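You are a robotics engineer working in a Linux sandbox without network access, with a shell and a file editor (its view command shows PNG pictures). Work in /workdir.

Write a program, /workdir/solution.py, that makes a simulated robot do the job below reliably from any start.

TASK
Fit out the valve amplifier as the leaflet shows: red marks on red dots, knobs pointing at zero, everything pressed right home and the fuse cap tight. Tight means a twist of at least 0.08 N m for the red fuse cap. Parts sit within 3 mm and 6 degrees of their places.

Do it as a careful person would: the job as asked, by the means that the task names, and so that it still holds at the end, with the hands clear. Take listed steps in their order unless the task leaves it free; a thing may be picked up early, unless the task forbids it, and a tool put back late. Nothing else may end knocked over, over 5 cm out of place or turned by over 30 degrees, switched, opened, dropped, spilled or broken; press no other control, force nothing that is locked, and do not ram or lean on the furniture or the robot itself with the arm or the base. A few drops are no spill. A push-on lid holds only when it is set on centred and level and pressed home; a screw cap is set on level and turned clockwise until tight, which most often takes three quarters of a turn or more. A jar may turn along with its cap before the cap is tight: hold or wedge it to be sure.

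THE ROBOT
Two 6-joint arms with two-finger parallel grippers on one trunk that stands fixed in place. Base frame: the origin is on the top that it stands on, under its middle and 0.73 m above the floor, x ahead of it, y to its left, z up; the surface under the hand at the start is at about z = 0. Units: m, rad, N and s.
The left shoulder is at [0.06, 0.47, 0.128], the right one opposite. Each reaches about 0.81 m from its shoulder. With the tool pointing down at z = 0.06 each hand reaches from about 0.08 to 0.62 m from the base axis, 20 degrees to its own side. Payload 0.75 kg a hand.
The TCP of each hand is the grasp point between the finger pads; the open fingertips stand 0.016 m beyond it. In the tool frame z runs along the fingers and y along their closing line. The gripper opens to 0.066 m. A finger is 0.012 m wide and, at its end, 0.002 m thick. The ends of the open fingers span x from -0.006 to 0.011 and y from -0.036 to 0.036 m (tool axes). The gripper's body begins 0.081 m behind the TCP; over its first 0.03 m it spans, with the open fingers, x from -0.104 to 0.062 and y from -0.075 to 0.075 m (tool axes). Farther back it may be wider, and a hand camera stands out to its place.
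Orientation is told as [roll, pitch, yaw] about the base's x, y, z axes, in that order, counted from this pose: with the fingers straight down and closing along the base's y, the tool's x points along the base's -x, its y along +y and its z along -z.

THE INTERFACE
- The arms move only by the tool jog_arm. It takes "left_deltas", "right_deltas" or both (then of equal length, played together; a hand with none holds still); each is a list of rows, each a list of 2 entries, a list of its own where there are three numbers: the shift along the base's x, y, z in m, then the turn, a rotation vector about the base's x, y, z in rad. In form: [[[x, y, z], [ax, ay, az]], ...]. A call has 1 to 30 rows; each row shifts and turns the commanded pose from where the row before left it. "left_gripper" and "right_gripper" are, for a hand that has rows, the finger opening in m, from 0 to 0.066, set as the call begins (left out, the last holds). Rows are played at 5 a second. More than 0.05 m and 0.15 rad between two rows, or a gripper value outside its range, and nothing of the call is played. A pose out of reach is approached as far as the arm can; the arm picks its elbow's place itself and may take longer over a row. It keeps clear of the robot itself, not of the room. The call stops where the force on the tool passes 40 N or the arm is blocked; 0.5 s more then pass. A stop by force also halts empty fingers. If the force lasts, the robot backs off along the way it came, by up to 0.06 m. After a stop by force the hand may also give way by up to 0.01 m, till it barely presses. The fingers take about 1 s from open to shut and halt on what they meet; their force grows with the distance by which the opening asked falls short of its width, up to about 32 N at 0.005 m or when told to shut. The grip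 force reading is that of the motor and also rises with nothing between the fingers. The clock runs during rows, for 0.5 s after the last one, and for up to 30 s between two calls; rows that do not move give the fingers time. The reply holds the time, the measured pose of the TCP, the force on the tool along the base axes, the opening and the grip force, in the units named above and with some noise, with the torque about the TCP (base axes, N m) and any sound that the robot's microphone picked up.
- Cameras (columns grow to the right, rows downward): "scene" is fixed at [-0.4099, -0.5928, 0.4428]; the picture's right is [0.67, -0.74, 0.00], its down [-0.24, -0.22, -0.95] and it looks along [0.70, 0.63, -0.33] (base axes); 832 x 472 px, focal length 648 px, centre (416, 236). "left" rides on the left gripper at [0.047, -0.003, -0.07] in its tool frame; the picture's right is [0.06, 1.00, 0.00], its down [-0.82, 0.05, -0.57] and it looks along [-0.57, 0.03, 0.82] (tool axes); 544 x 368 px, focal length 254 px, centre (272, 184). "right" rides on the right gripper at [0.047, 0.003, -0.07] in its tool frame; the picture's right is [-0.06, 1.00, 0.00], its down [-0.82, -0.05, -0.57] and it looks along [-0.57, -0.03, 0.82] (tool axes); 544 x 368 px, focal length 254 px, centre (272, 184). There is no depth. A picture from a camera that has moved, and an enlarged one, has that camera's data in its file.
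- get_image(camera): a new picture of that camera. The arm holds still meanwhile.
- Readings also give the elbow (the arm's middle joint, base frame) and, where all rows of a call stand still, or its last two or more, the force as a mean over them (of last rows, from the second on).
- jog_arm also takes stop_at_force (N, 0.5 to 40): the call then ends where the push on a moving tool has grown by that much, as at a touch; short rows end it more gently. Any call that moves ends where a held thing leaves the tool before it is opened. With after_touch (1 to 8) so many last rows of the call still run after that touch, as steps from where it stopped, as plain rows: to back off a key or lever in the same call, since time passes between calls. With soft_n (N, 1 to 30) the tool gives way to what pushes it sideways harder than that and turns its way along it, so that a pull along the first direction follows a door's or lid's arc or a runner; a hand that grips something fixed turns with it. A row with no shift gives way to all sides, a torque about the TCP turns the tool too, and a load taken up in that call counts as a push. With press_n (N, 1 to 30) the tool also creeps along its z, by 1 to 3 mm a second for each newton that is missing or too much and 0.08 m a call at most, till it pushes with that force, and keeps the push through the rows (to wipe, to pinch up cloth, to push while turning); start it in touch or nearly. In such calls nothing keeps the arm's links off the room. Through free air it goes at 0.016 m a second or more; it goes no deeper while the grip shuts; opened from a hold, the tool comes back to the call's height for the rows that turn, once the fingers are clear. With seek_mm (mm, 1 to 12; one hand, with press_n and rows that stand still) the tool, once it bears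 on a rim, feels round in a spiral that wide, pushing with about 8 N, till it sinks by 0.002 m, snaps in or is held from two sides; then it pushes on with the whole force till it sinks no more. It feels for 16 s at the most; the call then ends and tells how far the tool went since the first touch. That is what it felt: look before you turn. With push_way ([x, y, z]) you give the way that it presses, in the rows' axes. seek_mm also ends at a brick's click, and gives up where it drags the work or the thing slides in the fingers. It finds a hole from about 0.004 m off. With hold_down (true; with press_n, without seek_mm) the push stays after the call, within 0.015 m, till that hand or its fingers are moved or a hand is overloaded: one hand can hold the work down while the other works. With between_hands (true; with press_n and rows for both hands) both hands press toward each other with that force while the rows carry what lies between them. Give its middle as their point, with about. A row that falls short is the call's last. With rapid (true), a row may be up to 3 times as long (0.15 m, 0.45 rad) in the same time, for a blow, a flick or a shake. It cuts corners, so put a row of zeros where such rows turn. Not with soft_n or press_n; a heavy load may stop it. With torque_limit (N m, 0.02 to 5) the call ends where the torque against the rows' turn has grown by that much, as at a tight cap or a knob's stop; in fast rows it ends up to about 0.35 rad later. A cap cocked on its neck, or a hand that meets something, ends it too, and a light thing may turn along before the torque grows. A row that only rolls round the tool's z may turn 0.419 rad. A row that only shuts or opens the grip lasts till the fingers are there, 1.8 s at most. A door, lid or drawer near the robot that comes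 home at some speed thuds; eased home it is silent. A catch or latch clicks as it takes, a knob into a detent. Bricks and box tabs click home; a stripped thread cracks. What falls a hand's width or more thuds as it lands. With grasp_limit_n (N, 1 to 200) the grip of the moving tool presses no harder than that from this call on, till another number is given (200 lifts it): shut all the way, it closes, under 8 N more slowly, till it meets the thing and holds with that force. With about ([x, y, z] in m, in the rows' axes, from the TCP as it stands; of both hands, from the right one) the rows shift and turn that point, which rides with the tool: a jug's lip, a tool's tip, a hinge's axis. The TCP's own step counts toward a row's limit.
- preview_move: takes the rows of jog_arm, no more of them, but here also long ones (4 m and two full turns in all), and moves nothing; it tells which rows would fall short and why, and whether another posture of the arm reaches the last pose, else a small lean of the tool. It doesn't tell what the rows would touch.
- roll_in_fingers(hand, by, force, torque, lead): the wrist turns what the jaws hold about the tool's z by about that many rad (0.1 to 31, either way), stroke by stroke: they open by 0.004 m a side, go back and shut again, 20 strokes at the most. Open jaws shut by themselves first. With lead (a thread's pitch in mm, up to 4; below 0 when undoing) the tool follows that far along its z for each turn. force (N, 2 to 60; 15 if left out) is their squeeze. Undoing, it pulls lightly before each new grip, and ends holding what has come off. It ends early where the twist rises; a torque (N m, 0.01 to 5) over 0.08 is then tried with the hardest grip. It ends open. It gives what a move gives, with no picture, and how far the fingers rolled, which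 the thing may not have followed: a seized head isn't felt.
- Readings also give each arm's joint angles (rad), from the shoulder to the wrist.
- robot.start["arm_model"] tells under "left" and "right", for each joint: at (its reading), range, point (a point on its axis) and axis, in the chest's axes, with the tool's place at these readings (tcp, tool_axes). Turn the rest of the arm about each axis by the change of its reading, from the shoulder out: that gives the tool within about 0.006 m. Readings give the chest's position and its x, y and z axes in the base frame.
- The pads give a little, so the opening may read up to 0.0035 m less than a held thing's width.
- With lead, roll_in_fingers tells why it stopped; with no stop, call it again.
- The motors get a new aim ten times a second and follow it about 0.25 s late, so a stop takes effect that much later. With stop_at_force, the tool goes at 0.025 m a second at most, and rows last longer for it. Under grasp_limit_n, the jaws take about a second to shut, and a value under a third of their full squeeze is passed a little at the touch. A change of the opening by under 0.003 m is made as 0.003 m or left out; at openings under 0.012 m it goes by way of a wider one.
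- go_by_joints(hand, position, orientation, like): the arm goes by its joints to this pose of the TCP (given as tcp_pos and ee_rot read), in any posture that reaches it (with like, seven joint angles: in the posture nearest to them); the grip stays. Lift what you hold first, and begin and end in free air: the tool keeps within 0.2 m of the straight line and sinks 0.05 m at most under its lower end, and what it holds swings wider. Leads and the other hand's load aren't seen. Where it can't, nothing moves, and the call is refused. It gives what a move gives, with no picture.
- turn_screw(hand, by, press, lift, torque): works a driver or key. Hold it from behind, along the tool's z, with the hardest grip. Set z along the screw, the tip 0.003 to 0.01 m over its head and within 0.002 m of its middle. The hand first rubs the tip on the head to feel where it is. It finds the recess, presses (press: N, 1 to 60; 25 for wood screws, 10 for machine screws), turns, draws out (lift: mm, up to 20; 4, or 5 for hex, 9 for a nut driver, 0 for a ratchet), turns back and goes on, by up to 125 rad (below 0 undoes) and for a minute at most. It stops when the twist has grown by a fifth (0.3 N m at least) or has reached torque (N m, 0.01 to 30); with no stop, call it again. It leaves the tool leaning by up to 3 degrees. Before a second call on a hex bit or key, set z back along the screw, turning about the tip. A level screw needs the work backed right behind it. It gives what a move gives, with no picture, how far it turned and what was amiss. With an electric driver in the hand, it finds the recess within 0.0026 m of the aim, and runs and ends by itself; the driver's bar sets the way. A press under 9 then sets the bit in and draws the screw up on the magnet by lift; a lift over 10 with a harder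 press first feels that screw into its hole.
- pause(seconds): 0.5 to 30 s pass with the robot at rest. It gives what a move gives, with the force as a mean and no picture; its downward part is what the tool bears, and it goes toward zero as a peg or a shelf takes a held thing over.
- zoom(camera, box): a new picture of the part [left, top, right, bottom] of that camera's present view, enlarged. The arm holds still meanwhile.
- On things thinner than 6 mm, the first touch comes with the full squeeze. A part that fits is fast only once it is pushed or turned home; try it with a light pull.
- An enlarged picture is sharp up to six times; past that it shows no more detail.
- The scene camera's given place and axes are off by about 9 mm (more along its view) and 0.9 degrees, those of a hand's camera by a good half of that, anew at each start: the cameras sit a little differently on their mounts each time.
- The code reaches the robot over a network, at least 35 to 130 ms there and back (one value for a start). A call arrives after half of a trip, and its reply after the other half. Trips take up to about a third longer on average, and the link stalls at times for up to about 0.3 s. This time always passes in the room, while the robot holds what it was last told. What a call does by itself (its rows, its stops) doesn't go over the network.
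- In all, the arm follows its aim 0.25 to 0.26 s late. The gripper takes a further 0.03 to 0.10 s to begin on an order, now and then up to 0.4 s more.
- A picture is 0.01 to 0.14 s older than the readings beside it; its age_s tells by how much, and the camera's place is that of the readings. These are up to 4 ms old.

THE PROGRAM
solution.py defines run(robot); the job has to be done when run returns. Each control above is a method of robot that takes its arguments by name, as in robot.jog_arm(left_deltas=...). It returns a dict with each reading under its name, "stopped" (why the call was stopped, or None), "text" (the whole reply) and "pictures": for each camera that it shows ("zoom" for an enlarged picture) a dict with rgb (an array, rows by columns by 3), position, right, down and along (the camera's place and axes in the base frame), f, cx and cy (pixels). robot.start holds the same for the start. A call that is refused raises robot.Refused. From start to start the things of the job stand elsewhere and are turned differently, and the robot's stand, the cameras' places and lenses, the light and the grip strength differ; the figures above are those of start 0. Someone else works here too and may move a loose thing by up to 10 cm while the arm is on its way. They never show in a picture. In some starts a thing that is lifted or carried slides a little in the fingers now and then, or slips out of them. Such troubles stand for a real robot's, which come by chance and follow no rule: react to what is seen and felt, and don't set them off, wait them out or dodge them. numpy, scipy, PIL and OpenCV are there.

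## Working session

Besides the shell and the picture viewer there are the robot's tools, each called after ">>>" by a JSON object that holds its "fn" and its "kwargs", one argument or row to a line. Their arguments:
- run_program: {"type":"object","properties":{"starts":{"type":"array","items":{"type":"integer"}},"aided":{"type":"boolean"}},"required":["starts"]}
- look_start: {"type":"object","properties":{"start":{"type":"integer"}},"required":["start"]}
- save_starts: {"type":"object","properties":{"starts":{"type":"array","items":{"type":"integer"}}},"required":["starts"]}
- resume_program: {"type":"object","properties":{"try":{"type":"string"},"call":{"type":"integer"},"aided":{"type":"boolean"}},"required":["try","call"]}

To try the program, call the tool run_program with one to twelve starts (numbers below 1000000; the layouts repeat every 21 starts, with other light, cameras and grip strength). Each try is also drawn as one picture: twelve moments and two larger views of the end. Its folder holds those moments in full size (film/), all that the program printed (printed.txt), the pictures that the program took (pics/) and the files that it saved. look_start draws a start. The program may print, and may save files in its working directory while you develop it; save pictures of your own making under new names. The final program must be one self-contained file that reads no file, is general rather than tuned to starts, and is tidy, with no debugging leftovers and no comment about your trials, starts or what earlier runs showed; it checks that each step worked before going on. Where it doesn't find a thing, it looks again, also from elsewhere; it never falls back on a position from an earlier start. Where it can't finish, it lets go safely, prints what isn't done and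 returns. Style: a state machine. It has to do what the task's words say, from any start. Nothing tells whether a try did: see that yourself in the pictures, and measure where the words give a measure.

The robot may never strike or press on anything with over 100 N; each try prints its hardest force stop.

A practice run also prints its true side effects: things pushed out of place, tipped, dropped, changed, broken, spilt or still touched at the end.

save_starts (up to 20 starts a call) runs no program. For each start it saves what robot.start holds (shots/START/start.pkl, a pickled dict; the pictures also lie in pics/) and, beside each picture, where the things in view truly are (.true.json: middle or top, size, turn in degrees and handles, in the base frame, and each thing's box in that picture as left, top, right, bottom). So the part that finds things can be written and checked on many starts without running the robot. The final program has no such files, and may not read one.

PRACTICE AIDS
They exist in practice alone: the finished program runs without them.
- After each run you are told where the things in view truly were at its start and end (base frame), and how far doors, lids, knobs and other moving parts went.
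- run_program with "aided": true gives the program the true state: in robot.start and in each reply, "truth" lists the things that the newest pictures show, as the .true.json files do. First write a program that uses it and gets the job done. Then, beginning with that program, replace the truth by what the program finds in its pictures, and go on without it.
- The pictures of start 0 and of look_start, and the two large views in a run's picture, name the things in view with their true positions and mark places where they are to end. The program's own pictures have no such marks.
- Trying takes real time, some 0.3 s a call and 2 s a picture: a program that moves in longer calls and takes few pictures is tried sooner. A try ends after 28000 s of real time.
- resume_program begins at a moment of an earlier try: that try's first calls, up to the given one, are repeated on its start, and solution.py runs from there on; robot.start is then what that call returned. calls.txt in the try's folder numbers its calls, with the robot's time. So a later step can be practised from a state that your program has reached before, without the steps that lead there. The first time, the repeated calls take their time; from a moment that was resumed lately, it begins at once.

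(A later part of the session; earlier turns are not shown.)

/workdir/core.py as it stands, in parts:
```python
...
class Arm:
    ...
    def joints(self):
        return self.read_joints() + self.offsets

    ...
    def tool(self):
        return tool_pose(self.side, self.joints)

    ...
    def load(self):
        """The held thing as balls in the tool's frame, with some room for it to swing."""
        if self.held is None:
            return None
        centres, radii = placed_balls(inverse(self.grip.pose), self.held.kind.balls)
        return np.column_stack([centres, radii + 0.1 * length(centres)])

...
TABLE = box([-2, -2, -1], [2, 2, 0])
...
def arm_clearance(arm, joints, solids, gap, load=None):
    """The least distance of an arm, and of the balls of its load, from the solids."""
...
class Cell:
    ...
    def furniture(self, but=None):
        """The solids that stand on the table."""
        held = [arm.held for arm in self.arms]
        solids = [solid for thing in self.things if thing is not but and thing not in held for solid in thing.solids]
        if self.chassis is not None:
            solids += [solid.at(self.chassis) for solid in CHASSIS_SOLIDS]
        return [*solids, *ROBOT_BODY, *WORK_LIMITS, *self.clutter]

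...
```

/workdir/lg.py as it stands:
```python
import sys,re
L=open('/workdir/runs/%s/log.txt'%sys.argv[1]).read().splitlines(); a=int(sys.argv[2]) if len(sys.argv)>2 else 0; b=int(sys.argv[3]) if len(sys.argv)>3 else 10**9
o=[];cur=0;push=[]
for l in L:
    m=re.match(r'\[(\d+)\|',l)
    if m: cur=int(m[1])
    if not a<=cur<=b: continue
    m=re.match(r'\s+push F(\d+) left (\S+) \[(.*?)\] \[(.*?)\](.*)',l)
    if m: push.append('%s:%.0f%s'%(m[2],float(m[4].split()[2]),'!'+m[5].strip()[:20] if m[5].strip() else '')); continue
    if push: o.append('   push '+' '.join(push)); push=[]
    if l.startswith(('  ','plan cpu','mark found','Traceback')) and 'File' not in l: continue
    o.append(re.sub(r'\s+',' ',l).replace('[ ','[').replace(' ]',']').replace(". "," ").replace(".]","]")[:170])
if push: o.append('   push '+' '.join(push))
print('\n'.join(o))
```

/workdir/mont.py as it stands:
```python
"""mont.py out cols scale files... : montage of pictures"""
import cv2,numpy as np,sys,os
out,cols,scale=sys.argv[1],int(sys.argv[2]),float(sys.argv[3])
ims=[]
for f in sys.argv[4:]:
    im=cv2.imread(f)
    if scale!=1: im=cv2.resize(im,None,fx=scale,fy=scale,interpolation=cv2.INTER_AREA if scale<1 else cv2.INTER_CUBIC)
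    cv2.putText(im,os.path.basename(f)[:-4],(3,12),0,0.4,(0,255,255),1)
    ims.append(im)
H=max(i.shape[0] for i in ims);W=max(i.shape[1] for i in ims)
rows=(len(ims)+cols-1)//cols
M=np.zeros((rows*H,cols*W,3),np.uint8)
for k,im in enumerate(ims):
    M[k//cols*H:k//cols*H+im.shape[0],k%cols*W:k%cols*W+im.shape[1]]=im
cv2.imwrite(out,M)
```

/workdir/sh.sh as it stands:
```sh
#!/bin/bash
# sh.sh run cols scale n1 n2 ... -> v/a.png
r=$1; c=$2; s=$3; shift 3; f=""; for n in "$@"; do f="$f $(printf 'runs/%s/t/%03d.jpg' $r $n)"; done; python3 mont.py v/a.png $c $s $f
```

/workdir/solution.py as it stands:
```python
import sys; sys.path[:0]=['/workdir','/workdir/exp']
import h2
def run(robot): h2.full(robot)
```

>>> {"fn": "run_program", "kwargs": {
  "starts": [65,66,67,73,74,76,77,78,82,83],
  "aided": true
}}

```text
start 65: the program ran to its end; ended at 1365 s after 968 calls; force stops 0; side effects: none; picture: runs/032_start65/film.png
truly, at the start (base frame, m): amplifier chassis middle [0.345, 0.003, 0.048], turned -91.0 degrees; ceramic fuse middle [0.18, -0.12, 0.021], turned -95.0 degrees; small valve middle [0.396, 0.388, 0.015], turned 37.0 degrees; small valve middle [0.1, 0.224, 0.015], turned -143.0 degrees; large valve middle [0.401, 0.251, 0.018], turned -30.0 degrees; blue can capacitor middle [0.126, 0.342, 0.017], turned -9.0 degrees; red fuse cap middle [0.259, -0.341, 0.011], turned 141.0 degrees; large cream knob middle [0.097, 0.093, 0.01], turned 88.0 degrees; small cream knob middle [0.161, 0.131, 0.01], turned -153.0 degrees; valve guard middle [0.369, -0.283, 0.072], turned -92.0 degrees; beech fuse block middle [0.18, -0.12, 0.008], turned -95.0 degrees; beech valve block middle [0.305, 0.27, 0.011], turned -90.0 degrees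; leaflet middle [0.569, 0.119, 0.133], turned -87.0 degrees; green dotted key middle [0.365, -0.398, 0.009], turned -89.0 degrees
truly, at the end (base frame, m): amplifier chassis middle [0.345, 0.003, 0.048], turned -91.0 degrees; small valve middle [0.373, 0.106, 0.08], turned -93.0 degrees; small valve middle [0.372, 0.058, 0.08], turned -92.0 degrees; large valve middle [0.371, 0.006, 0.089], turned -91.0 degrees; blue can capacitor middle [0.381, -0.054, 0.074], turned -91.0 degrees; red fuse cap middle [0.3, -0.108, 0.064], turned 124.0 degrees; large cream knob middle [0.301, 0.084, 0.06], turned -92.0 degrees; small cream knob middle [0.299, 0.014, 0.06], turned -90.0 degrees; valve guard middle [0.372, 0.055, 0.11], turned -91.0 degrees; black key middle [0.22, -0.445, 0.015], turned -89.0 degrees; black key middle [0.22, -0.5, 0.015], turned -92.0 degrees; purple dotted key middle [0.365, -0.452, 0.009], turned -90.0 degrees; green dotted key middle [0.365, -0.398, 0.009], turned -89.0 degrees; black key middle [0.22, -0.555, 0.015], turned -86.0 degrees; orange dotted key middle [0.365, -0.506, 0.009], turned -91.0 degrees; blue dotted key middle [0.365, -0.56, 0.009], turned -89.0 degrees

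start 66: the program ran to its end; ended at 1361 s after 925 calls; force stops 0; side effects: none; picture: runs/032_start66/film.png
truly, at the start (base frame, m): amplifier chassis middle [0.361, 0.006, 0.048], turned -85.0 degrees; ceramic fuse middle [0.179, -0.133, 0.021], turned -87.0 degrees; small valve middle [0.163, 0.281, 0.015], turned -21.0 degrees; small valve middle [0.219, 0.139, 0.015], turned 9.0 degrees; large valve middle [0.338, 0.237, 0.059], turned -105.0 degrees; blue can capacitor middle [0.433, 0.294, 0.017], turned 26.0 degrees; red fuse cap middle [0.199, -0.287, 0.011], turned 103.0 degrees; large cream knob middle [0.037, 0.081, 0.01], turned 114.0 degrees; small cream knob middle [0.2, 0.023, 0.01], turned 140.0 degrees; valve guard middle [0.34, -0.283, 0.032], turned -70.0 degrees; beech fuse block middle [0.179, -0.133, 0.008], turned -87.0 degrees; beech valve block middle [0.305, 0.27, 0.011], turned -90.0 degrees; leaflet middle [0.582, 0.029, 0.133], turned -91.0 degrees; green dotted key middle [0.365, -0.398, 0.009], turned -89.0 degrees; purple dotted key middle [0.365, -0.452, 0.009], turned -90.0 degrees
truly, at the end (base frame, m): amplifier chassis middle [0.361, 0.006, 0.048], turned -85.0 degrees; small valve middle [0.377, 0.112, 0.08], turned -84.0 degrees; small valve middle [0.381, 0.064, 0.08], turned -86.0 degrees; large valve middle [0.386, 0.012, 0.089], turned -85.0 degrees; blue can capacitor middle [0.404, -0.047, 0.074], turned -85.0 degrees; red fuse cap middle [0.329, -0.11, 0.064], turned 18.0 degrees; large cream knob middle [0.307, 0.081, 0.06], turned -84.0 degrees; small cream knob middle [0.314, 0.011, 0.06], turned -84.0 degrees; valve guard middle [0.382, 0.061, 0.11], turned -85.0 degrees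; purple dotted key middle [0.365, -0.452, 0.009], turned -90.0 degrees; green dotted key middle [0.365, -0.398, 0.009], turned -89.0 degrees; orange dotted key middle [0.365, -0.506, 0.009], turned -91.0 degrees; blue dotted key middle [0.365, -0.56, 0.009], turned -89.0 degrees; beech valve block middle [0.306, 0.27, 0.011], turned -90.0 degrees; piano case middle [0.317, -0.72, 0.021], turned -90.0 degrees; beech fuse block middle [0.179, -0.134, 0.008], turned -87.0 degrees

start 67: the program ran to its end; ended at 1541 s after 1075 calls; force stops 0; side effects: none; picture: runs/032_start67/film.png
truly, at the start (base frame, m): amplifier chassis middle [0.341, 0.004, 0.048], turned -91.0 degrees; small valve middle [0.167, 0.332, 0.015], turned -45.0 degrees; small valve middle [0.272, 0.237, 0.05], turned -120.0 degrees; large valve middle [0.407, 0.259, 0.018], turned 132.0 degrees; blue can capacitor middle [0.034, 0.187, 0.017], turned 95.0 degrees; red fuse cap middle [0.236, -0.302, 0.011], turned 33.0 degrees; large cream knob middle [0.11, 0.046, 0.01], turned 156.0 degrees; small cream knob middle [0.213, 0.149, 0.01], turned -179.0 degrees; valve guard middle [0.383, -0.273, 0.032], turned -135.0 degrees; beech valve block middle [0.305, 0.27, 0.011], turned -90.0 degrees; leaflet middle [0.584, 0.02, 0.133], turned -90.0 degrees; beech fuse block middle [0.16, -0.057, 0.008], turned -98.0 degrees; green dotted key middle [0.365, -0.398, 0.009], turned -89.0 degrees; purple dotted key middle [0.365, -0.452, 0.009], turned -90.0 degrees
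truly, at the end (base frame, m): amplifier chassis middle [0.341, 0.004, 0.048], turned -91.0 degrees; small valve middle [0.368, 0.059, 0.08], turned -91.0 degrees; small valve middle [0.369, 0.107, 0.08], turned -93.0 degrees; large valve middle [0.367, 0.007, 0.089], turned -93.0 degrees; blue can capacitor middle [0.378, -0.053, 0.074], turned -91.0 degrees; red fuse cap middle [0.296, -0.107, 0.064], turned -149.0 degrees; large cream knob middle [0.297, 0.085, 0.06], turned -91.0 degrees; small cream knob middle [0.295, 0.015, 0.06], turned -93.0 degrees; valve guard middle [0.368, 0.056, 0.11], turned -92.0 degrees; black key middle [0.22, -0.445, 0.015], turned -89.0 degrees; black key middle [0.22, -0.5, 0.015], turned -92.0 degrees; purple dotted key middle [0.365, -0.452, 0.009], turned -90.0 degrees; black key middle [0.22, -0.555, 0.015], turned -86.0 degrees; green dotted key middle [0.365, -0.398, 0.009], turned -89.0 degrees; orange dotted key middle [0.365, -0.506, 0.009], turned -91.0 degrees; blue dotted key middle [0.365, -0.56, 0.009], turned -89.0 degrees

start 73: the program ran to its end; ended at 1388 s after 986 calls; force stops 0; side effects: none; picture: runs/032_start73/film.png
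truly, at the start (base frame, m): amplifier chassis middle [0.393, 0.065, 0.048], turned -83.0 degrees; ceramic fuse middle [0.259, -0.009, 0.021], turned -83.0 degrees; small valve middle [0.379, 0.338, 0.05], turned -71.0 degrees; small valve middle [0.378, 0.272, 0.05], turned -121.0 degrees; large valve middle [0.444, 0.27, 0.059], turned -106.0 degrees; blue can capacitor middle [0.537, 0.355, 0.017], turned 67.0 degrees; red fuse cap middle [0.312, -0.231, 0.011], turned 36.0 degrees; large cream knob middle [0.085, 0.102, 0.01], turned -82.0 degrees; valve guard middle [0.554, -0.223, 0.032], turned -2.0 degrees; beech fuse block middle [0.259, -0.009, 0.008], turned -83.0 degrees; leaflet middle [0.611, 0.089, 0.133], turned -87.0 degrees; beech valve block middle [0.412, 0.304, 0.011], turned -91.0 degrees; green dotted key middle [0.415, -0.348, 0.009], turned -89.0 degrees; black key middle [0.27, -0.395, 0.015], turned -89.0 degrees; purple dotted key middle [0.415, -0.402, 0.009], turned -90.0 degrees
truly, at the end (base frame, m): amplifier chassis middle [0.393, 0.065, 0.048], turned -83.0 degrees; small valve middle [0.407, 0.171, 0.08], turned -84.0 degrees; small valve middle [0.413, 0.124, 0.08], turned -84.0 degrees; large valve middle [0.419, 0.072, 0.089], turned -84.0 degrees; blue can capacitor middle [0.437, 0.013, 0.074], turned -83.0 degrees; red fuse cap middle [0.364, -0.051, 0.064], turned 134.0 degrees; large cream knob middle [0.338, 0.139, 0.06], turned -84.0 degrees; small cream knob middle [0.346, 0.07, 0.06], turned -84.0 degrees; valve guard middle [0.413, 0.121, 0.11], turned -83.0 degrees; black key middle [0.27, -0.45, 0.015], turned -92.0 degrees; black key middle [0.27, -0.395, 0.015], turned -89.0 degrees; black key middle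 [0.27, -0.505, 0.015], turned -86.0 degrees; orange dotted key middle [0.415, -0.456, 0.009], turned -91.0 degrees; purple dotted key middle [0.415, -0.402, 0.009], turned -90.0 degrees; blue dotted key middle [0.415, -0.51, 0.009], turned -89.0 degrees; green dotted key middle [0.415, -0.348, 0.009], turned -89.0 degrees

start 74: the program ran to its end; ended at 2174 s after 1283 calls; force stops 0; side effects: none; picture: runs/032_start74/film.png
truly, at the start (base frame, m): amplifier chassis middle [0.287, -0.048, 0.048], turned 180.0 degrees; small valve middle [0.112, 0.283, 0.015], turned 132.0 degrees; small valve middle [0.256, 0.197, 0.05], turned -122.0 degrees; large valve middle [0.415, 0.218, 0.018], turned 109.0 degrees; blue can capacitor middle [0.379, 0.341, 0.017], turned 48.0 degrees; red fuse cap middle [0.238, -0.282, 0.011], turned -165.0 degrees; large cream knob middle [0.101, 0.109, 0.01], turned -103.0 degrees; small cream knob middle [0.192, 0.138, 0.01], turned 36.0 degrees; valve guard middle [0.376, -0.271, 0.032], turned 135.0 degrees; beech valve block middle [0.289, 0.229, 0.011], turned -92.0 degrees; beech fuse block middle [0.226, -0.184, 0.008], turned -53.0 degrees; leaflet middle [0.584, 0.02, 0.133], turned -90.0 degrees; green dotted key middle [0.365, -0.398, 0.009], turned -89.0 degrees; purple dotted key middle [0.365, -0.452, 0.009], turned -90.0 degrees; black key middle [0.22, -0.445, 0.015], turned -89.0 degrees; orange dotted key middle [0.365, -0.506, 0.009], turned -91.0 degrees
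truly, at the end (base frame, m): amplifier chassis middle [0.287, -0.048, 0.048], turned 180.0 degrees; small valve middle [0.343, -0.074, 0.08], turned 179.0 degrees; small valve middle [0.391, -0.074, 0.08], turned 179.0 degrees; large valve middle [0.291, -0.074, 0.089], turned 179.0 degrees; blue can capacitor middle [0.323, 0.192, 0.044], turned 61.0 degrees; red fuse cap middle [0.238, -0.282, 0.011], turned -165.0 degrees; large cream knob middle [0.101, 0.109, 0.01], turned -103.0 degrees; small cream knob middle [0.192, 0.138, 0.01], turned 36.0 degrees; valve guard middle [0.376, -0.271, 0.032], turned 135.0 degrees; black key middle [0.22, -0.445, 0.015], turned -89.0 degrees; black key middle [0.22, -0.5, 0.015], turned -92.0 degrees; purple dotted key middle [0.365, -0.452, 0.009], turned -90.0 degrees; black key middle [0.22, -0.555, 0.015], turned -86.0 degrees; green dotted key middle [0.365, -0.398, 0.009], turned -89.0 degrees; orange dotted key middle [0.365, -0.506, 0.009], turned -91.0 degrees; blue dotted key middle [0.365, -0.56, 0.009], turned -89.0 degrees

start 76: the program ran to its end; ended at 1408 s after 949 calls; force stops 2, the hardest at 43 N; side effects: none; picture: runs/032_start76/film.png
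truly, at the start (base frame, m): amplifier chassis middle [0.32, 0.02, 0.048], turned -90.0 degrees; small valve middle [0.18, 0.363, 0.015], turned -24.0 degrees; small valve middle [0.182, 0.171, 0.015], turned -151.0 degrees; large valve middle [0.377, 0.288, 0.059], turned -69.0 degrees; blue can capacitor middle [0.445, 0.116, 0.017], turned -22.0 degrees; red fuse cap middle [0.252, -0.269, 0.011], turned -9.0 degrees; large cream knob middle [0.113, -0.01, 0.01], turned 112.0 degrees; small cream knob middle [0.194, -0.024, 0.01], turned -107.0 degrees; valve guard middle [0.396, -0.254, 0.032], turned 114.0 degrees; beech valve block middle [0.331, 0.296, 0.011], turned -54.0 degrees; beech fuse block middle [0.168, -0.1, 0.008], turned -128.0 degrees; leaflet middle [0.584, 0.02, 0.133], turned -90.0 degrees; green dotted key middle [0.365, -0.398, 0.009], turned -89.0 degrees
truly, at the end (base frame, m): amplifier chassis middle [0.32, 0.02, 0.048], turned -90.0 degrees; small valve middle [0.346, 0.076, 0.08], turned -90.0 degrees; small valve middle [0.346, 0.124, 0.08], turned -91.0 degrees; large valve middle [0.346, 0.024, 0.089], turned -90.0 degrees; blue can capacitor middle [0.358, -0.036, 0.074], turned -90.0 degrees; red fuse cap middle [0.278, -0.092, 0.064], turned -53.0 degrees; large cream knob middle [0.274, 0.1, 0.06], turned -90.0 degrees; small cream knob middle [0.274, 0.03, 0.06], turned -90.0 degrees; valve guard middle [0.346, 0.073, 0.11], turned 90.0 degrees; black key middle [0.22, -0.445, 0.015], turned -89.0 degrees; black key middle [0.22, -0.5, 0.015], turned -92.0 degrees; purple dotted key middle [0.365, -0.452, 0.009], turned -90.0 degrees; green dotted key middle [0.365, -0.398, 0.009], turned -89.0 degrees; black key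 middle [0.22, -0.555, 0.015], turned -86.0 degrees; orange dotted key middle [0.365, -0.506, 0.009], turned -91.0 degrees; beech valve block middle [0.331, 0.296, 0.011], turned -54.0 degrees

start 77: the program ran to its end; ended at 1544 s after 1055 calls; force stops 0; side effects: none; picture: runs/032_start77/film.png
truly, at the start (base frame, m): amplifier chassis middle [0.25, -0.015, 0.048], turned 0.0 degrees; ceramic fuse middle [0.25, -0.229, 0.021], turned -62.0 degrees; small valve middle [0.111, 0.287, 0.015], turned -175.0 degrees; small valve middle [0.29, 0.246, 0.05], turned -110.0 degrees; large valve middle [0.406, 0.228, 0.018], turned 101.0 degrees; blue can capacitor middle [0.293, 0.134, 0.017], turned 136.0 degrees; red fuse cap middle [0.174, -0.249, 0.011], turned -36.0 degrees; large cream knob middle [0.068, 0.12, 0.01], turned 98.0 degrees; valve guard middle [0.398, -0.275, 0.032], turned 127.0 degrees; beech valve block middle [0.317, 0.284, 0.011], turned -80.0 degrees; beech fuse block middle [0.25, -0.229, 0.008], turned -62.0 degrees; leaflet middle [0.563, 0.061, 0.133], turned -90.0 degrees; green dotted key middle [0.365, -0.398, 0.009], turned -89.0 degrees
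truly, at the end (base frame, m): amplifier chassis middle [0.251, -0.015, 0.048], turned 0.0 degrees; small valve middle [0.194, 0.011, 0.08], turned 0.0 degrees; small valve middle [0.146, 0.011, 0.08], turned 0.0 degrees; large valve middle [0.246, 0.012, 0.089], turned 0.0 degrees; blue can capacitor middle [0.306, 0.024, 0.074], turned 0.0 degrees; red fuse cap middle [0.363, -0.056, 0.064], turned 54.0 degrees; large cream knob middle [0.171, -0.061, 0.06], turned 2.0 degrees; small cream knob middle [0.241, -0.061, 0.06], turned -1.0 degrees; valve guard middle [0.197, 0.011, 0.11], turned -180.0 degrees; black key middle [0.22, -0.445, 0.015], turned -89.0 degrees; black key middle [0.22, -0.5, 0.015], turned -92.0 degrees; purple dotted key middle [0.365, -0.452, 0.009], turned -90.0 degrees; black key middle [0.22, -0.555, 0.015], turned -86.0 degrees; green dotted key middle [0.365, -0.398, 0.009], turned -89.0 degrees; orange dotted key middle [0.365, -0.506, 0.009], turned -91.0 degrees; blue dotted key middle [0.365, -0.56, 0.009], turned -89.0 degrees

start 78: the program ran to its end; ended at 2704 s after 1764 calls; force stops 0; side effects: none; picture: runs/032_start78/film.png
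truly, at the start (base frame, m): amplifier chassis middle [0.368, -0.073, 0.048], turned 0.0 degrees; ceramic fuse middle [0.375, -0.223, 0.021], turned -92.0 degrees; small valve middle [0.171, 0.263, 0.015], turned -83.0 degrees; small valve middle [0.244, 0.254, 0.015], turned -166.0 degrees; large valve middle [0.474, 0.257, 0.018], turned -3.0 degrees; blue can capacitor middle [0.439, 0.378, 0.017], turned -91.0 degrees; red fuse cap middle [0.174, -0.169, 0.011], turned 66.0 degrees; large cream knob middle [0.29, 0.155, 0.01], turned -84.0 degrees; small cream knob middle [0.143, 0.081, 0.01], turned 147.0 degrees; valve guard middle [0.232, -0.325, 0.032], turned -18.0 degrees; beech fuse block middle [0.375, -0.223, 0.008], turned -92.0 degrees; beech valve block middle [0.355, 0.27, 0.011], turned -90.0 degrees; leaflet middle [0.634, 0.02, 0.133], turned -90.0 degrees; green dotted key middle [0.415, -0.398, 0.009], turned -89.0 degrees; black key middle [0.27, -0.445, 0.015], turned -89.0 degrees; purple dotted key middle [0.415, -0.452, 0.009], turned -90.0 degrees
truly, at the end (base frame, m): amplifier chassis middle [0.368, -0.073, 0.048], turned 0.0 degrees; small valve middle [0.264, -0.048, 0.08], turned -1.0 degrees; small valve middle [0.312, -0.048, 0.08], turned 1.0 degrees; large valve middle [0.364, -0.047, 0.089], turned -1.0 degrees; blue can capacitor middle [0.424, -0.035, 0.074], turned 0.0 degrees; red fuse cap middle [0.48, -0.115, 0.064], turned -49.0 degrees; large cream knob middle [0.288, -0.12, 0.06], turned 1.0 degrees; small cream knob middle [0.358, -0.119, 0.06], turned 1.0 degrees; valve guard middle [0.315, -0.048, 0.11], turned 0.0 degrees; black key middle [0.27, -0.445, 0.015], turned -89.0 degrees; black key middle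 [0.27, -0.5, 0.015], turned -92.0 degrees; black key middle [0.27, -0.555, 0.015], turned -86.0 degrees; purple dotted key middle [0.415, -0.452, 0.009], turned -90.0 degrees; green dotted key middle [0.415, -0.398, 0.009], turned -89.0 degrees; orange dotted key middle [0.415, -0.506, 0.009], turned -91.0 degrees; beech valve block middle [0.357, 0.269, 0.011], turned -90.0 degrees

start 82: the program ran to its end; ended at 1846 s after 1240 calls; force stops 0; side effects: none; picture: runs/032_start82/film.png
truly, at the start (base frame, m): amplifier chassis middle [0.299, 0.033, 0.048], turned -93.0 degrees; ceramic fuse middle [0.236, -0.184, 0.021], turned -81.0 degrees; small valve middle [0.165, 0.326, 0.015], turned -96.0 degrees; small valve middle [0.272, 0.237, 0.05], turned -120.0 degrees; large valve middle [0.442, 0.245, 0.018], turned 84.0 degrees; blue can capacitor middle [0.44, 0.046, 0.017], turned -51.0 degrees; red fuse cap middle [0.16, -0.233, 0.011], turned 171.0 degrees; large cream knob middle [0.1, 0.058, 0.01], turned -7.0 degrees; small cream knob middle [0.166, -0.015, 0.01], turned -123.0 degrees; valve guard middle [0.386, -0.245, 0.032], turned -98.0 degrees; beech fuse block middle [0.236, -0.184, 0.008], turned -81.0 degrees; beech valve block middle [0.305, 0.27, 0.011], turned -90.0 degrees; leaflet middle [0.584, 0.02, 0.133], turned -90.0 degrees; green dotted key middle [0.365, -0.398, 0.009], turned -89.0 degrees
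truly, at the end (base frame, m): amplifier chassis middle [0.299, 0.033, 0.048], turned -93.0 degrees; small valve middle [0.328, 0.087, 0.08], turned -93.0 degrees; small valve middle [0.33, 0.135, 0.08], turned -94.0 degrees; large valve middle [0.326, 0.036, 0.089], turned -93.0 degrees; blue can capacitor middle [0.335, -0.025, 0.074], turned -93.0 degrees; red fuse cap middle [0.252, -0.077, 0.064], turned 170.0 degrees; large cream knob middle [0.257, 0.115, 0.06], turned -94.0 degrees; small cream knob middle [0.254, 0.045, 0.06], turned -93.0 degrees; valve guard middle [0.328, 0.084, 0.11], turned -93.0 degrees; black key middle [0.22, -0.445, 0.015], turned -89.0 degrees; black key middle [0.22, -0.5, 0.015], turned -92.0 degrees; purple dotted key middle [0.365, -0.452, 0.009], turned -90.0 degrees; black key middle [0.22, -0.555, 0.015], turned -86.0 degrees; green dotted key middle [0.365, -0.398, 0.009], turned -89.0 degrees; orange dotted key middle [0.365, -0.506, 0.009], turned -91.0 degrees; blue dotted key middle [0.365, -0.56, 0.009], turned -89.0 degrees

start 83: the program ran to its end; ended at 1230 s after 908 calls; force stops 0; side effects: none; picture: runs/032_start83/film.png
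truly, at the start (base frame, m): amplifier chassis middle [0.297, 0.028, 0.048], turned 177.0 degrees; ceramic fuse middle [0.225, -0.12, 0.021], turned -94.0 degrees; small valve middle [0.37, 0.362, 0.05], turned -110.0 degrees; large valve middle [0.325, 0.158, 0.018], turned -109.0 degrees; blue can capacitor middle [0.132, 0.306, 0.017], turned 120.0 degrees; red fuse cap middle [0.196, -0.212, 0.011], turned 144.0 degrees; small cream knob middle [0.069, 0.086, 0.01], turned 5.0 degrees; valve guard middle [0.324, -0.228, 0.032], turned -96.0 degrees; beech valve block middle [0.374, 0.315, 0.011], turned -130.0 degrees; beech fuse block middle [0.225, -0.12, 0.008], turned -94.0 degrees; leaflet middle [0.578, -0.027, 0.133], turned -91.0 degrees; green dotted key middle [0.365, -0.398, 0.009], turned -89.0 degrees
truly, at the end (base frame, m): amplifier chassis middle [0.297, 0.028, 0.048], turned 177.0 degrees; small valve middle [0.4, -0.003, 0.08], turned 176.0 degrees; small valve middle [0.352, -0.001, 0.08], turned 176.0 degrees; large valve middle [0.3, 0.002, 0.089], turned 176.0 degrees; blue can capacitor middle [0.239, -0.007, 0.074], turned 177.0 degrees; red fuse cap middle [0.188, 0.076, 0.064], turned 21.0 degrees; large cream knob middle [0.38, 0.07, 0.06], turned 177.0 degrees; small cream knob middle [0.31, 0.074, 0.06], turned 177.0 degrees; valve guard middle [0.349, -0.001, 0.11], turned 177.0 degrees; purple dotted key middle [0.365, -0.452, 0.009], turned -90.0 degrees; green dotted key middle [0.365, -0.398, 0.009], turned -89.0 degrees; orange dotted key middle [0.365, -0.506, 0.009], turned -91.0 degrees; blue dotted key middle [0.365, -0.56, 0.009], turned -89.0 degrees; beech valve block middle [0.373, 0.315, 0.011], turned -130.0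 degrees; piano case middle [0.317, -0.72, 0.021], turned -90.0 degrees; beech fuse block middle [0.225, -0.119, 0.008], turned -94.0 degrees
```

```bash
cd /workdir && cp bak/solution_031.py solution.py && python3 st.py 032 | cut -c1-200
```

```text
# 032_start65
   [426|636] SETBACK ALIGN Setback the chassis is not where it was | align:2847 align:2531 measure:2484 look:2463
   [965|1365] PRINT All parts are fitted.
   [968|1365] END cpu 98 rss 328
   done: svalv svalv/L2 lvalv/L2 capac/L3 fuse cap lknob sknob guard
# 032_start66
   [922|1360] PRINT All parts are fitted.
   [925|1360] END cpu 110 rss 333
   done: svalv/L2 svalv/L2 lvalv capac/L2 fuse cap lknob/L2 sknob guard/L2
# 032_start67
   [174|279] SETBACK LOCATE Missing the small valve has to be looked for | locate:2810 locate:2186
   [512|772] !! stopped in row 3 (right hand): it sank and bears again, or is held from two sides; the commanded pose is now the measured one 
   [542|815] MOVED beech fuse block [0.16, -0.057, 0.008] -98.0 0 -> [0.158, -0.059, 0.008] -97.0 0
   [974|1405] SETBACK ALIGN Setback the guard does not come to rest over its place | align:2847 align:2535
   [1072|1540] PRINT All parts are fitted.
   [1075|1540] END cpu 130 rss 347
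   done: svalv svalv/L2 lvalv/L2 capac/L2 fuse cap lknob sknob guard/L2/P1
# 032_start73
   [285|416] !! stopped in row 3 (left hand): it sank and bears again, or is held from two sides; the commanded pose is now the measured one 
   [311|463] MOVED blue can capacitor [0.537, 0.355, 0.017] 67.0 90 -> [0.612, 0.379, 0.017] 72.0 90
   [311|463] SETBACK TAKE Setback the capacitor does not show before the fingers | take:2822 take:2237 last_look:2227
   [322|477] SETBACK LOCATE Missing the capacitor has to be looked for | locate:2810 locate:2186
   [523|775] MOVED beech fuse block [0.259, -0.009, 0.008] -83.0 0 -> [0.258, -0.006, 0.008] -82.0 0
   [983|1388] PRINT All parts are fitted.
   [986|1388] END cpu 136 rss 346
   done: svalv svalv lvalv capac/L3 fuse cap lknob/L2 sknob guard/L2
# 032_start74
   [15|26] !! stopped in row 11 (left hand): the arm was blocked (upper arm on something outside); the commanded pose is now the measured one 
   [15|26] SETBACK CALIBRATE Setback the left arm was held up: stopped in row 11 (left hand): the arm was blocked (upper arm on something outside); the c
   [209|367] SETBACK LOCATE Missing the small valve has to be looked for | locate:2810 locate:2186
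   [673|1079] SETBACK SET_DOWN Setback the capacitor has been set down again and again | set_down:2841
   [828|1372] SETBACK SET_DOWN Setback the capacitor met something on its way down | set_down:2837 set_down:2335
   [838|1396] !! stopped in row 14 (left hand): the held thing left the tool; the commanded pose is now the measured one 
   [838|1396] SETBACK SET_DOWN Setback the left arm was held up: stopped in row 14 (left hand): the held thing left the tool; the commanded pose is now t
   [1280|2174] PRINT Not done: capacitor, fuse, fuse cap, large knob, small knob, guard
   [1283|2174] END cpu 315 rss 459
   done: svalv svalv/L2 lvalv/L2
# 032_start76
   [128|234] !! stopped in row 7 (left hand): the force on the tool passed its limit at 40 N (the readings are from after the stop); the commanded pose i
   [128|234] SETBACK TAKE Setback the left arm was held up: stopped in row 7 (left hand): the force on the tool passed its limit at 40 N (the readings ar
   [946|1407] PRINT All parts are fitted.
   [949|1407] END cpu 125 rss 329
   done: svalv/L2 svalv/L2 lvalv capac/L3 fuse cap lknob sknob guard/L2
# 032_start77
   [168|277] !! stopped in row 3 (left hand): it sank and bears again, or is held from two sides; the commanded pose is now the measured one 
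   [935|1380] MOVED valve guard [0.475, -0.269, 0.032] -90.0 90 -> [0.523, -0.3, 0.032] -88.0 90
   [935|1380] SETBACK TAKE Setback the guard does not show before the fingers | take:2822 take:2237 last_look:2227
   [961|1426] MOVED leaflet [0.563, 0.061, 0.133] -90.0 0 -> [0.584, -0.72, 0.133] -90.0 0
   [1038|1525] SETBACK CHECK Setback the chassis is not where it was | check:2876 inspect:2498 look:2463
   [1052|1544] PRINT All parts are fitted.
   [1055|1544] END cpu 126 rss 323
   done: svalv svalv/L2 lvalv/L3 capac/L2 fuse cap lknob/L2 sknob guard/L2/P1
# 032_start78
   [187|309] !! stopped in row 3 (left hand): it sank and bears again, or is held from two sides; the commanded pose is now the measured one 
   [549|831] !! stopped in row 9 (right hand): the held thing left the tool; the commanded pose is now the measured one 
   [549|831] SETBACK TAKE Setback the right arm was held up: stopped in row 9 (right hand): the held thing left the tool; the commanded pose is now the m
   [675|1009] SETBACK SET_DOWN Setback the capacitor has been set down again and again | set_down:2841
   [745|1142] SETBACK SET_DOWN Setback the right arm was held up: stopped in row 5 (right hand): the held thing left the tool; the commanded pose is now 
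   [1277|1940] SETBACK ALIGN Setback the chassis is not where it was | align:2847 align:2531 measure:2484 look:2463
   [1297|1970] SETBACK CARRY Setback the chassis is not where it was | carry:2831 arrive:2520 look:2463
   [1491|2246] SETBACK TAKE Setback the right arm was held up: out of reach | take:2822 take:2245 line:433 follow:422 play:418
   [1525|2312] SETBACK CHOOSE Missing the guard has to be looked for | choose:2794
   [1761|2703] PRINT All parts are fitted.
   [1764|2703] END cpu 387 rss 363
   done: svalv/L2 svalv/L3 lvalv/L2 capac/L11 fuse cap lknob/L2 sknob guard/L2
# 032_start82
   [405|611] MOVED blue can capacitor [0.441, 0.09, 0.017] -180.0 90 -> [0.431, 0.144, 0.017] 6.0 90
   [405|611] SETBACK TAKE Setback the capacitor does not show before the fingers | take:2822 take:2237 last_look:2227
   [461|695] SETBACK SET_DOWN Missing the valve block has to be looked for | set_down:2837 set_down:2335
   [713|1109] MOVED beech valve block [0.305, 0.27, 0.011] -90.0 0 -> [0.32, 0.265, 0.011] -88.0 0
   [1179|1762] SETBACK CARRY Setback the chassis is not where it was | carry:2831 arrive:2520 look:2463
   [1237|1846] PRINT All parts are fitted.
   [1240|1846] END cpu 143 rss 340
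   done: svalv svalv/L2 lvalv/L2 capac/L4 fuse cap lknob sknob guard/L2
# 032_start83
   [905|1229] PRINT All parts are fitted.
   [908|1229] END cpu 90 rss 280
   done: svalv svalv/L2 lvalv/L2 capac/L2 fuse cap lknob sknob/L2 guard
```

```bash
cd /workdir && python3 lg.py 032_start74 0 25 | cut -c1-330 | head; sed -n 13,18p runs/032_start74/calls.txt | cut -c1-300; python3 lg.py 032_start76 110 140 | cut -c1-420 | head -20; sed -n 125,130p runs/032_start76/calls.txt | cut -c1-300; ls runs/032_start74 runs/032_start74/film | head -40; cat exp/dev.py | head -60
```

```text
[0|0] == CALIBRATE small valve cpu 0
[6|8] chassis left 43 [294.1 -30 -10.7 -0.4 3.4 -178.1] ([0.287, -0.048, 0.048], 180.0)
[15|26] !! stopped in row 11 (left hand): the arm was blocked (upper arm on something outside); the commanded pose is now the measured one 
[15|26] SETBACK CALIBRATE Setback the left arm was held up: stopped in row 11 (left hand): the arm was blocked (upper arm on something outside); the commanded pose is now
[15|26] == RECOVER small valve cpu 5
[15|26] == CALIBRATE small valve cpu 5
[19|28] chassis left 43 [283.6 -37.7 -9.3 -1.9 2.1 -179.5] ([0.287, -0.048, 0.048], 180.0)
13 21.5 s zoom
14 23.0 s preview_move
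15 26.1 s jog_arm
16 26.2 s preview_move
17 28.5 s jog_arm
18 28.6 s get_image
[112|190] survey 1 12 leaflet 2; guard 5; valve block 5; fuse block 2; capacitor 5; fuse cap 2; large knob 1; small knob 2; small valve 5; small valve 5; large valve 5; f
[112|190] == CHOOSE small valve cpu 51
[112|190] == LOCATE small valve cpu 51
[117|217] locate [13] valve block 0.68 d [0.3 0.4 0.2 -0.3 0.6 -0] 
[120|219] rival score=0.433
[120|219] locate [14] small valve 0.61 d [-2.1 0.3 -0.2 1 1.2 -0] 
[120|219] mark [15] small valve 0.61 d [-0.1 -0.3 -0 -0.1 0.6 102] mark 0.64 25
[120|219] == TAKE small valve cpu 52
[120|219] grip left cost 5.27 h40 w28 tilt 45 eye [81 25 59]
[123|225] last look [16] small valve 0.62 d [-0.3 -0.6 0.6 -0.6 -1.5 0] 
[128|234] !! stopped in row 7 (left hand): the force on the tool passed its limit at 40 N (the readings are from after the stop); the commanded pose is now the measured o
[128|234] SETBACK TAKE Setback the left arm was held up: stopped in row 7 (left hand): the force on the tool passed its limit at 40 N (the readings are from after the sto
[128|234] == RECOVER small valve cpu 54
[129|237] == FIND_CHASSIS small valve cpu 54
[133|240] chassis left 43 [318.9 21.4 -0.1 0.1 0 -89.3] ([0.32, 0.02, 0.048], -90.0)
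[133|240] == CHOOSE small valve cpu 54
[133|240] == LOCATE small valve cpu 54
[136|243] locate [17] valve block 0.68 d [0.3 -0.7 0.6 -0.1 -0 0] 
[139|246] rival score=0.411
[139|246] locate [18] small valve 0.55 d [-0.1 1.5 0.2 -0.8 0.9 -0.1] 
125 228.1 s jog_arm
126 229.9 s jog_arm
127 232.2 s jog_arm
128 234.1 s jog_arm
129 236.6 s jog_arm
130 236.8 s preview_move
runs/032_start74:
calls.pkl
calls.txt
cp
film
film.png
log.txt
pics
printed.txt
records.pkl
solution.py
t

runs/032_start74/film:
00_0s.png
01_61s.png
02_117s.png
03_202s.png
04_345s.png
05_543s.png
06_840s.png
07_1035s.png
08_1280s.png
09_1577s.png
10_1941s.png
11_2174s.png
import sys; sys.path[:0]=['/workdir']
import numpy as np, pickle, time, builtins
np.set_printoptions(precision=2,suppress=True,linewidth=200)
_f=None
def P(*a):
    global _f
    if _f is None: _f=open('log.txt','w')
    builtins.print(*a,file=_f,flush=True)
def slim(r): return {k:v for k,v in r.items() if k not in('pictures','arm_model')}
class Spy:
    """wraps the robot: logs all calls, keeps truth"""
    def __init__(s,robot): s.r=robot; s.start=robot.start; s.Refused=robot.Refused; s.calls=[]; s.truth={}; s.note(robot.start); s.hook=None; s.t=robot.start.get('t',0)
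    def note(s,r):
        by={}
        for t in r.get('truth') or []: by.setdefault(t['name'],[]).append(t)
        s.truth.update(by); s.fresh=by
    def __getattr__(s,name):
        f=getattr(s.r,name)
        def g(**k):
            r=f(**k); s.calls.append((name,k,slim(r))); s.note(r); s.t=r.get('t',s.t)
            if s.hook: s.hook(name,k,r)
            return r
        return g
    def save(s): pickle.dump(s.calls,open('calls.pkl','wb'))
def pack(v,**k):
    return dict(rgb=v.rgb.astype(np.uint8),focal=v.focal,centre=v.centre,size=v.size,name=v.arm.name,motors=v.motors,tool=v.tool,pose=v.pose,free=v.free,**k)
def guarded(f):
    import traceback
    def run(robot):
        robot=Spy(robot)
        try: f(robot)
        except Exception: P(traceback.format_exc()); builtins.print('EXC',traceback.format_exc().splitlines()[-1])
        finally: robot.save()
    return run
```

```bash
cd /workdir && python3 - <<'E'
import pickle,numpy as np
c=pickle.load(open('runs/032_start74/calls.pkl','rb'))
for i in (11,14):
    n,k,r=c[i]; print(n,r['text'][:900]); print()
c=pickle.load(open('runs/032_start76/calls.pkl','rb'))
for i in range(123,129):
    n,k,r=c[i]; print(i+1,n,len(k.get('left_deltas',[])),k.get('left_gripper'),r['left_tcp_pos'],r['left_ee_rot'],r['left_wrist_force'],r['left_joint angles'],r['stopped'])
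E
cat src/20_kinematics.py; ./sh.sh 032_start76 2 1.0 14 16
```

```text
jog_arm t: 21.4
left_tcp_pos: [0.43, 0.1128, 0.298]
left_ee_rot: [0.529, 0.414, 2.077]
left_wrist_force: [-8.3, 5.9, -4.9]
left_moment: [-0.09, -0.04, -0.05]
left_opening: 0.066
left_finger_force: 0.1
left_joint angles: [0.529, 0.562, 0.0, 0.648, 0.681, 1.813, 2.7]
left_elbow: [0.242, 0.3641, 0.3499]
right_tcp_pos: [0.2617, -0.4386, 0.3054]
right_ee_rot: [0.0, -0.19, 0.152]
right_wrist_force: [0.8, 0.4, 1.2]
right_moment: [-0.02, -0.03, -0.07]
right_opening: 0.066
right_finger_force: 0.1
right_joint angles: [0.154, -0.597, 0.0, 1.857, 0.0, 1.693, 0.002]
right_elbow: [-0.058, -0.488, 0.41]
left joints allow a turn about the tool's z of: [5.76, -0.349]
chest position: [-0.0001, -0.0001, 0.1281]
chest axes: [[1.0, 0.0, 0.0], [0.0, 1.0, 0.0], [0.0, 0.0, 1.0]]

jog_arm t: 26.1
left_tcp_pos: [0.2034, 0.1388, 0.2579]
left_ee_rot: [-0.733, 0.381, 0.925]
left_wrist_force: [-0.2, 2.4, -3.3]
left_moment: [-0.06, -0.02, 0.06]
left_opening: 0.066
left_finger_force: 0.0
left_joint angles: [1.246, -0.463, 0.0, 2.126, -0.237, 0.695, 2.438]
left_elbow: [0.034, 0.5461, 0.423]
right_tcp_pos: [0.2616, -0.4386, 0.3053]
right_ee_rot: [0.0, -0.19, 0.152]
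right_wrist_force: [-0.6, 0.3, -0.9]
right_moment: [0.01, -0.05, -0.04]
right_opening: 0.066
right_finger_force: 0.1
right_joint angles: [0.154, -0.597, 0.0, 1.857, 0.0, 1.693, 0.002]
right_elbow: [-0.058, -0.488, 0.41]
left joints allow a turn about the tool's z of: [5.411, -0.524]
the left upper arm leant on something, up to 43 N
chest position: [-0.0001, -0.0001, 0.1281]
chest axes: [[1.0, 0.0, 0.0], [0.0, 1.0, 0.0], [0.0, 0.0, 1.0]]
hardest press of base, trunk or arm so far: 43 N
stops so far: 1
stopped in row 11 (

124 jog_arm 4 0.052000000000000005 [0.2257, 0.4052, 0.0532] [0.6, 0.667, 1.426] [-0.5, -0.4, 2.3] [-0.068, 0.15, 0.0, 2.311, 0.393, 1.482, 0.942] None
125 jog_arm 4 None [0.2101, 0.3943, 0.0322] [0.592, 0.676, 1.408] [1.0, 1.2, 2.7] [-0.031, 0.182, 0.0, 2.381, 0.422, 1.382, 0.906] None
126 jog_arm 6 None [0.1942, 0.3818, 0.0179] [0.588, 0.684, 1.421] [8.2, 10.4, 18.1] [0.003, 0.197, 0.0, 2.45, 0.475, 1.297, 0.883] None
127 jog_arm 8 None [0.1945, 0.3814, 0.0174] [0.583, 0.682, 1.415] [12.9, 15.8, 31.9] [0.005, 0.197, 0.0, 2.45, 0.475, 1.293, 0.883] None
128 jog_arm 8 None [0.1938, 0.3822, 0.0183] [0.588, 0.682, 1.422] [0.8, 3.1, 4.8] [0.002, 0.194, 0.0, 2.452, 0.473, 1.299, 0.885] stopped in row 7 (left hand): the force on the tool passed its limit at 40 N (the readings are from after the stop); the commanded pose is now the measured one
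129 jog_arm 9 None [0.2316, 0.4093, 0.0541] [0.592, 0.681, 1.428] [-1.9, -1.1, -4.4] [-0.091, 0.164, 0.0, 2.29, 0.391, 1.496, 0.923] None
# ------------------------------------------------------------------------------------------------
# Kinematics of one arm. The six joints: waist, shoulder, elbow, forearm roll, wrist, tool roll.
# ------------------------------------------------------------------------------------------------

SIDES = {"left": 1, "right": -1}
SHOULDER = np.array([0.06, 0.47, 0.128])
UPPER_ARM = np.array([0.0596, 0.0, 0.3])
FOREARM = 0.3
HAND = 0.1998
# The ranges that are used: short of the stops, of the robot's body and of the singular postures.
JOINT_LOW = np.array([-1.33, -1.2, 0.5, -3.02, 0.15, -3.02])
JOINT_HIGH = np.array([1.33, 1.2, 2.9, 3.02, 2.16, 3.02])


def shoulder_of(side):
    return SHOULDER * [1, side, 1]


def link_poses(side, joints):
    """The frames after each of the six joints, and the tool's."""
    joints = np.moveaxis(np.asarray(joints, float), -1, 0)
    waist = shift(shoulder_of(side)) @ turn("z", joints[0])
    upper_arm = waist @ turn("y", joints[1])
    elbow = upper_arm @ shift(UPPER_ARM) @ turn("y", joints[2])
    forearm = elbow @ shift(UP * FOREARM) @ turn("z", joints[3])
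    wrist = forearm @ turn("y", joints[4])
    hand = wrist @ turn("z", joints[5])
    return waist, upper_arm, elbow, forearm, wrist, hand, hand @ shift(UP * HAND)


def tool_pose(side, joints):
    return link_poses(side, joints)[-1]


def solve_joints(side, tool, bend=1):
    """The joints for tool pose(s), NaN where out of reach; bend is the sign of the wrist's angle."""
    wrist = place(tool, -UP * HAND) - shoulder_of(side)
    waist = np.arctan2(wrist[..., 1], wrist[..., 0])
    upper, crook = length(UPPER_ARM), np.arctan2(UPPER_ARM[0], UPPER_ARM[2])
    cosine = (length(wrist) ** 2 - upper ** 2 - FOREARM ** 2) / (2 * upper * FOREARM)
    fold = np.arccos(np.clip(cosine, -1, 1))
    shoulder = (np.arctan2(length(wrist[..., :2]), wrist[..., 2]) - crook
                - np.arctan2(FOREARM * np.sin(fold), upper + FOREARM * np.cos(fold)))
    rest = turn("y", -shoulder - fold - crook) @ turn("z", -waist) @ tool
    joints = np.stack([waist, shoulder, fold + crook,
                       np.arctan2(bend * rest[..., 1, 2], bend * rest[..., 0, 2]),
                       bend * lean(rest),
                       np.arctan2(bend * rest[..., 2, 1], -bend * rest[..., 2, 0])], -1)
    return np.where(np.abs(cosine)[..., None] <= 1, joints, np.nan)


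def jacobian(side, joints, point):
    """How a point on the hand moves (rows 0 to 2) and turns (rows 3 to 5) with each joint."""
    frames = link_poses(side, joints)
    columns = []
    for frame, index in zip(frames, (2, 1, 1, 2, 1, 2)):
        axis = frame[..., :3, index]
        columns.append(np.concatenate([np.cross(axis, point - place(frame)), axis], -1))
    return np.stack(columns, -1)
```

View /workdir/v/a.png

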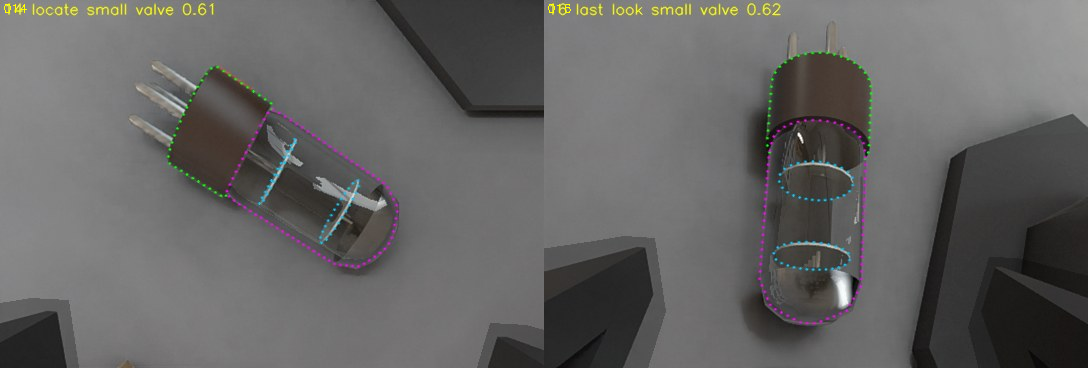

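```bash
cd /workdir/exp && python3 - <<'E'
import h2
from h2 import *
core.trace=lambda *a,**k:None
j=pickle.load(open('/workdir/runs/032_start76/cp/128.pkl','rb')); a=j.cell.arms[0]
print(a.tool.round(3), a.gap)
for gap in (0.037,0.052): print(gap, arm_clearance(a,a.joints[None],[TABLE],gap), arm_clearance(a,a.joints[None],j.cell.furniture(j.thing),gap))
import glob
# how far out the left elbow has been without a touch
out=[]
for d in sorted(glob.glob('/workdir/runs/03*')+glob.glob('/workdir/runs/029*')):
    try: c=pickle.load(open(d+'/calls.pkl','rb'))
    except Exception: continue
    e=np.array([r['left_elbow'] for n,k,r in c if 'left_elbow' in r]); i=e[:,1].argmax()
    er=np.array([r['right_elbow'] for n,k,r in c if 'right_elbow' in r]); ir=er[:,1].argmin()
    lean_=[l for n,k,r in c for l in r.get('text','').splitlines() if 'leant' in l]
    print(d[-11:],e[i],e[:,0].min(),er[ir],er[:,0].min(),lean_[:2])
E
cd ..; python3 mont.py v/a.png 2 0.9 runs/032_start74/film/00_0s.png runs/032_start74/film/01_61s.png
```

```text
[[-0.07 -0.77 -0.63  0.19]
 [-0.76  0.45 -0.47  0.38]
 [ 0.65  0.45 -0.62  0.02]
 [ 0.    0.    0.    1.  ]] 0.052000000000000005
0.037 [0.] [0.01]
0.052 [-0.] [0.01]
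029_start45 [-0.    0.54  0.42] -0.108 [ 0.01 -0.56  0.42] -0.0622 []
029_start46 [0.01 0.55 0.42] -0.0769 [-0.05 -0.49  0.41] -0.065 []
029_start47 [-0.04  0.56  0.4 ] -0.0789 [ 0.04 -0.5   0.43] -0.0641 []
029_start48 [-0.02  0.51  0.42] -0.0622 [ 0.04 -0.51  0.43] -0.062 []
029_start49 [0.01 0.56 0.42] -0.063 [ 0.03 -0.56  0.42] -0.0641 []
029_start50 [0.   0.54 0.42] -0.063 [ 0.04 -0.52  0.43] -0.0611 []
029_start51 [-0.01  0.55  0.42] -0.0728 [ 0.03 -0.52  0.43] -0.0639 []
029_start52 [0.04 0.54 0.43] -0.0622 [ 0.04 -0.51  0.43] -0.0621 []
029_start53 [0.05 0.51 0.43] -0.062 [-0.08 -0.59  0.37] -0.0781 []
029_start54 [0.02 0.51 0.43] -0.062 [ 0.02 -0.52  0.43] -0.062 []
030_start55 [0.01 0.56 0.42] -0.062 [ 0.   -0.55  0.42] -0.0638 []
030_start56 [0.02 0.55 0.42] -0.0631 [ 0.02 -0.56  0.42] -0.061 []
030_start57 [0.03 0.52 0.43] -0.137 [-0.04 -0.58  0.4 ] -0.1052 []
030_start58 [0.   0.55 0.42] -0.137 [ 0.01 -0.52  0.42] -0.064 []
030_start59 [0.02 0.52 0.43] -0.064 [ 0.02 -0.52  0.43] -0.0612 []
030_start60 [0.01 0.54 0.42] -0.062 [ 0.01 -0.6   0.4 ] -0.0621 []
030_start61 [0.02 0.55 0.42] -0.0631 [-0.06 -0.49  0.41] -0.0659 []
030_start62 [-0.    0.56  0.41] -0.0929 [ 0.03 -0.57  0.42] -0.066 []
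030_start63 [0.01 0.56 0.42] -0.0629 [-0.   -0.63  0.38] -0.062 []
030_start64 [0.04 0.55 0.42] -0.063 [ 0.03 -0.52  0.43] -0.063 []
032_start65 [0.01 0.55 0.42] -0.1102 [ 0.01 -0.52  0.42] -0.0632 []
032_start66 [0.01 0.53 0.42] -0.063 [-0.01 -0.57  0.41] -0.064 []
032_start67 [0.01 0.55 0.42] -0.069 [-0.06 -0.49  0.41] -0.0612 []
032_start73 [0.03 0.53 0.43] -0.062 [-0.   -0.55  0.42] -0.064 []
032_start74 [-0.    0.55  0.42] -0.0631 [-0.06 -0.65  0.34] -0.0642 ['the left upper arm leant on something, up to 43 N', 'the left upper arm leant on something, up to 7 N']
032_start76 [0.01 0.56 0.42] -0.0638 [ 0.02 -0.57  0.41] -0.063 []
032_start77 [-0.05  0.55  0.4 ] -0.0641 [ 0.02 -0.58  0.41] -0.0611 []
032_start78 [0.02 0.55 0.42] -0.063 [-0.04 -0.58  0.39] -0.1149 []
032_start82 [0.02 0.55 0.42] -0.062 [ 0.04 -0.52  0.43] -0.0649 []
032_start83 [-0.01  0.55  0.42] -0.063 [ 0.04 -0.52  0.43] -0.0639 []
```

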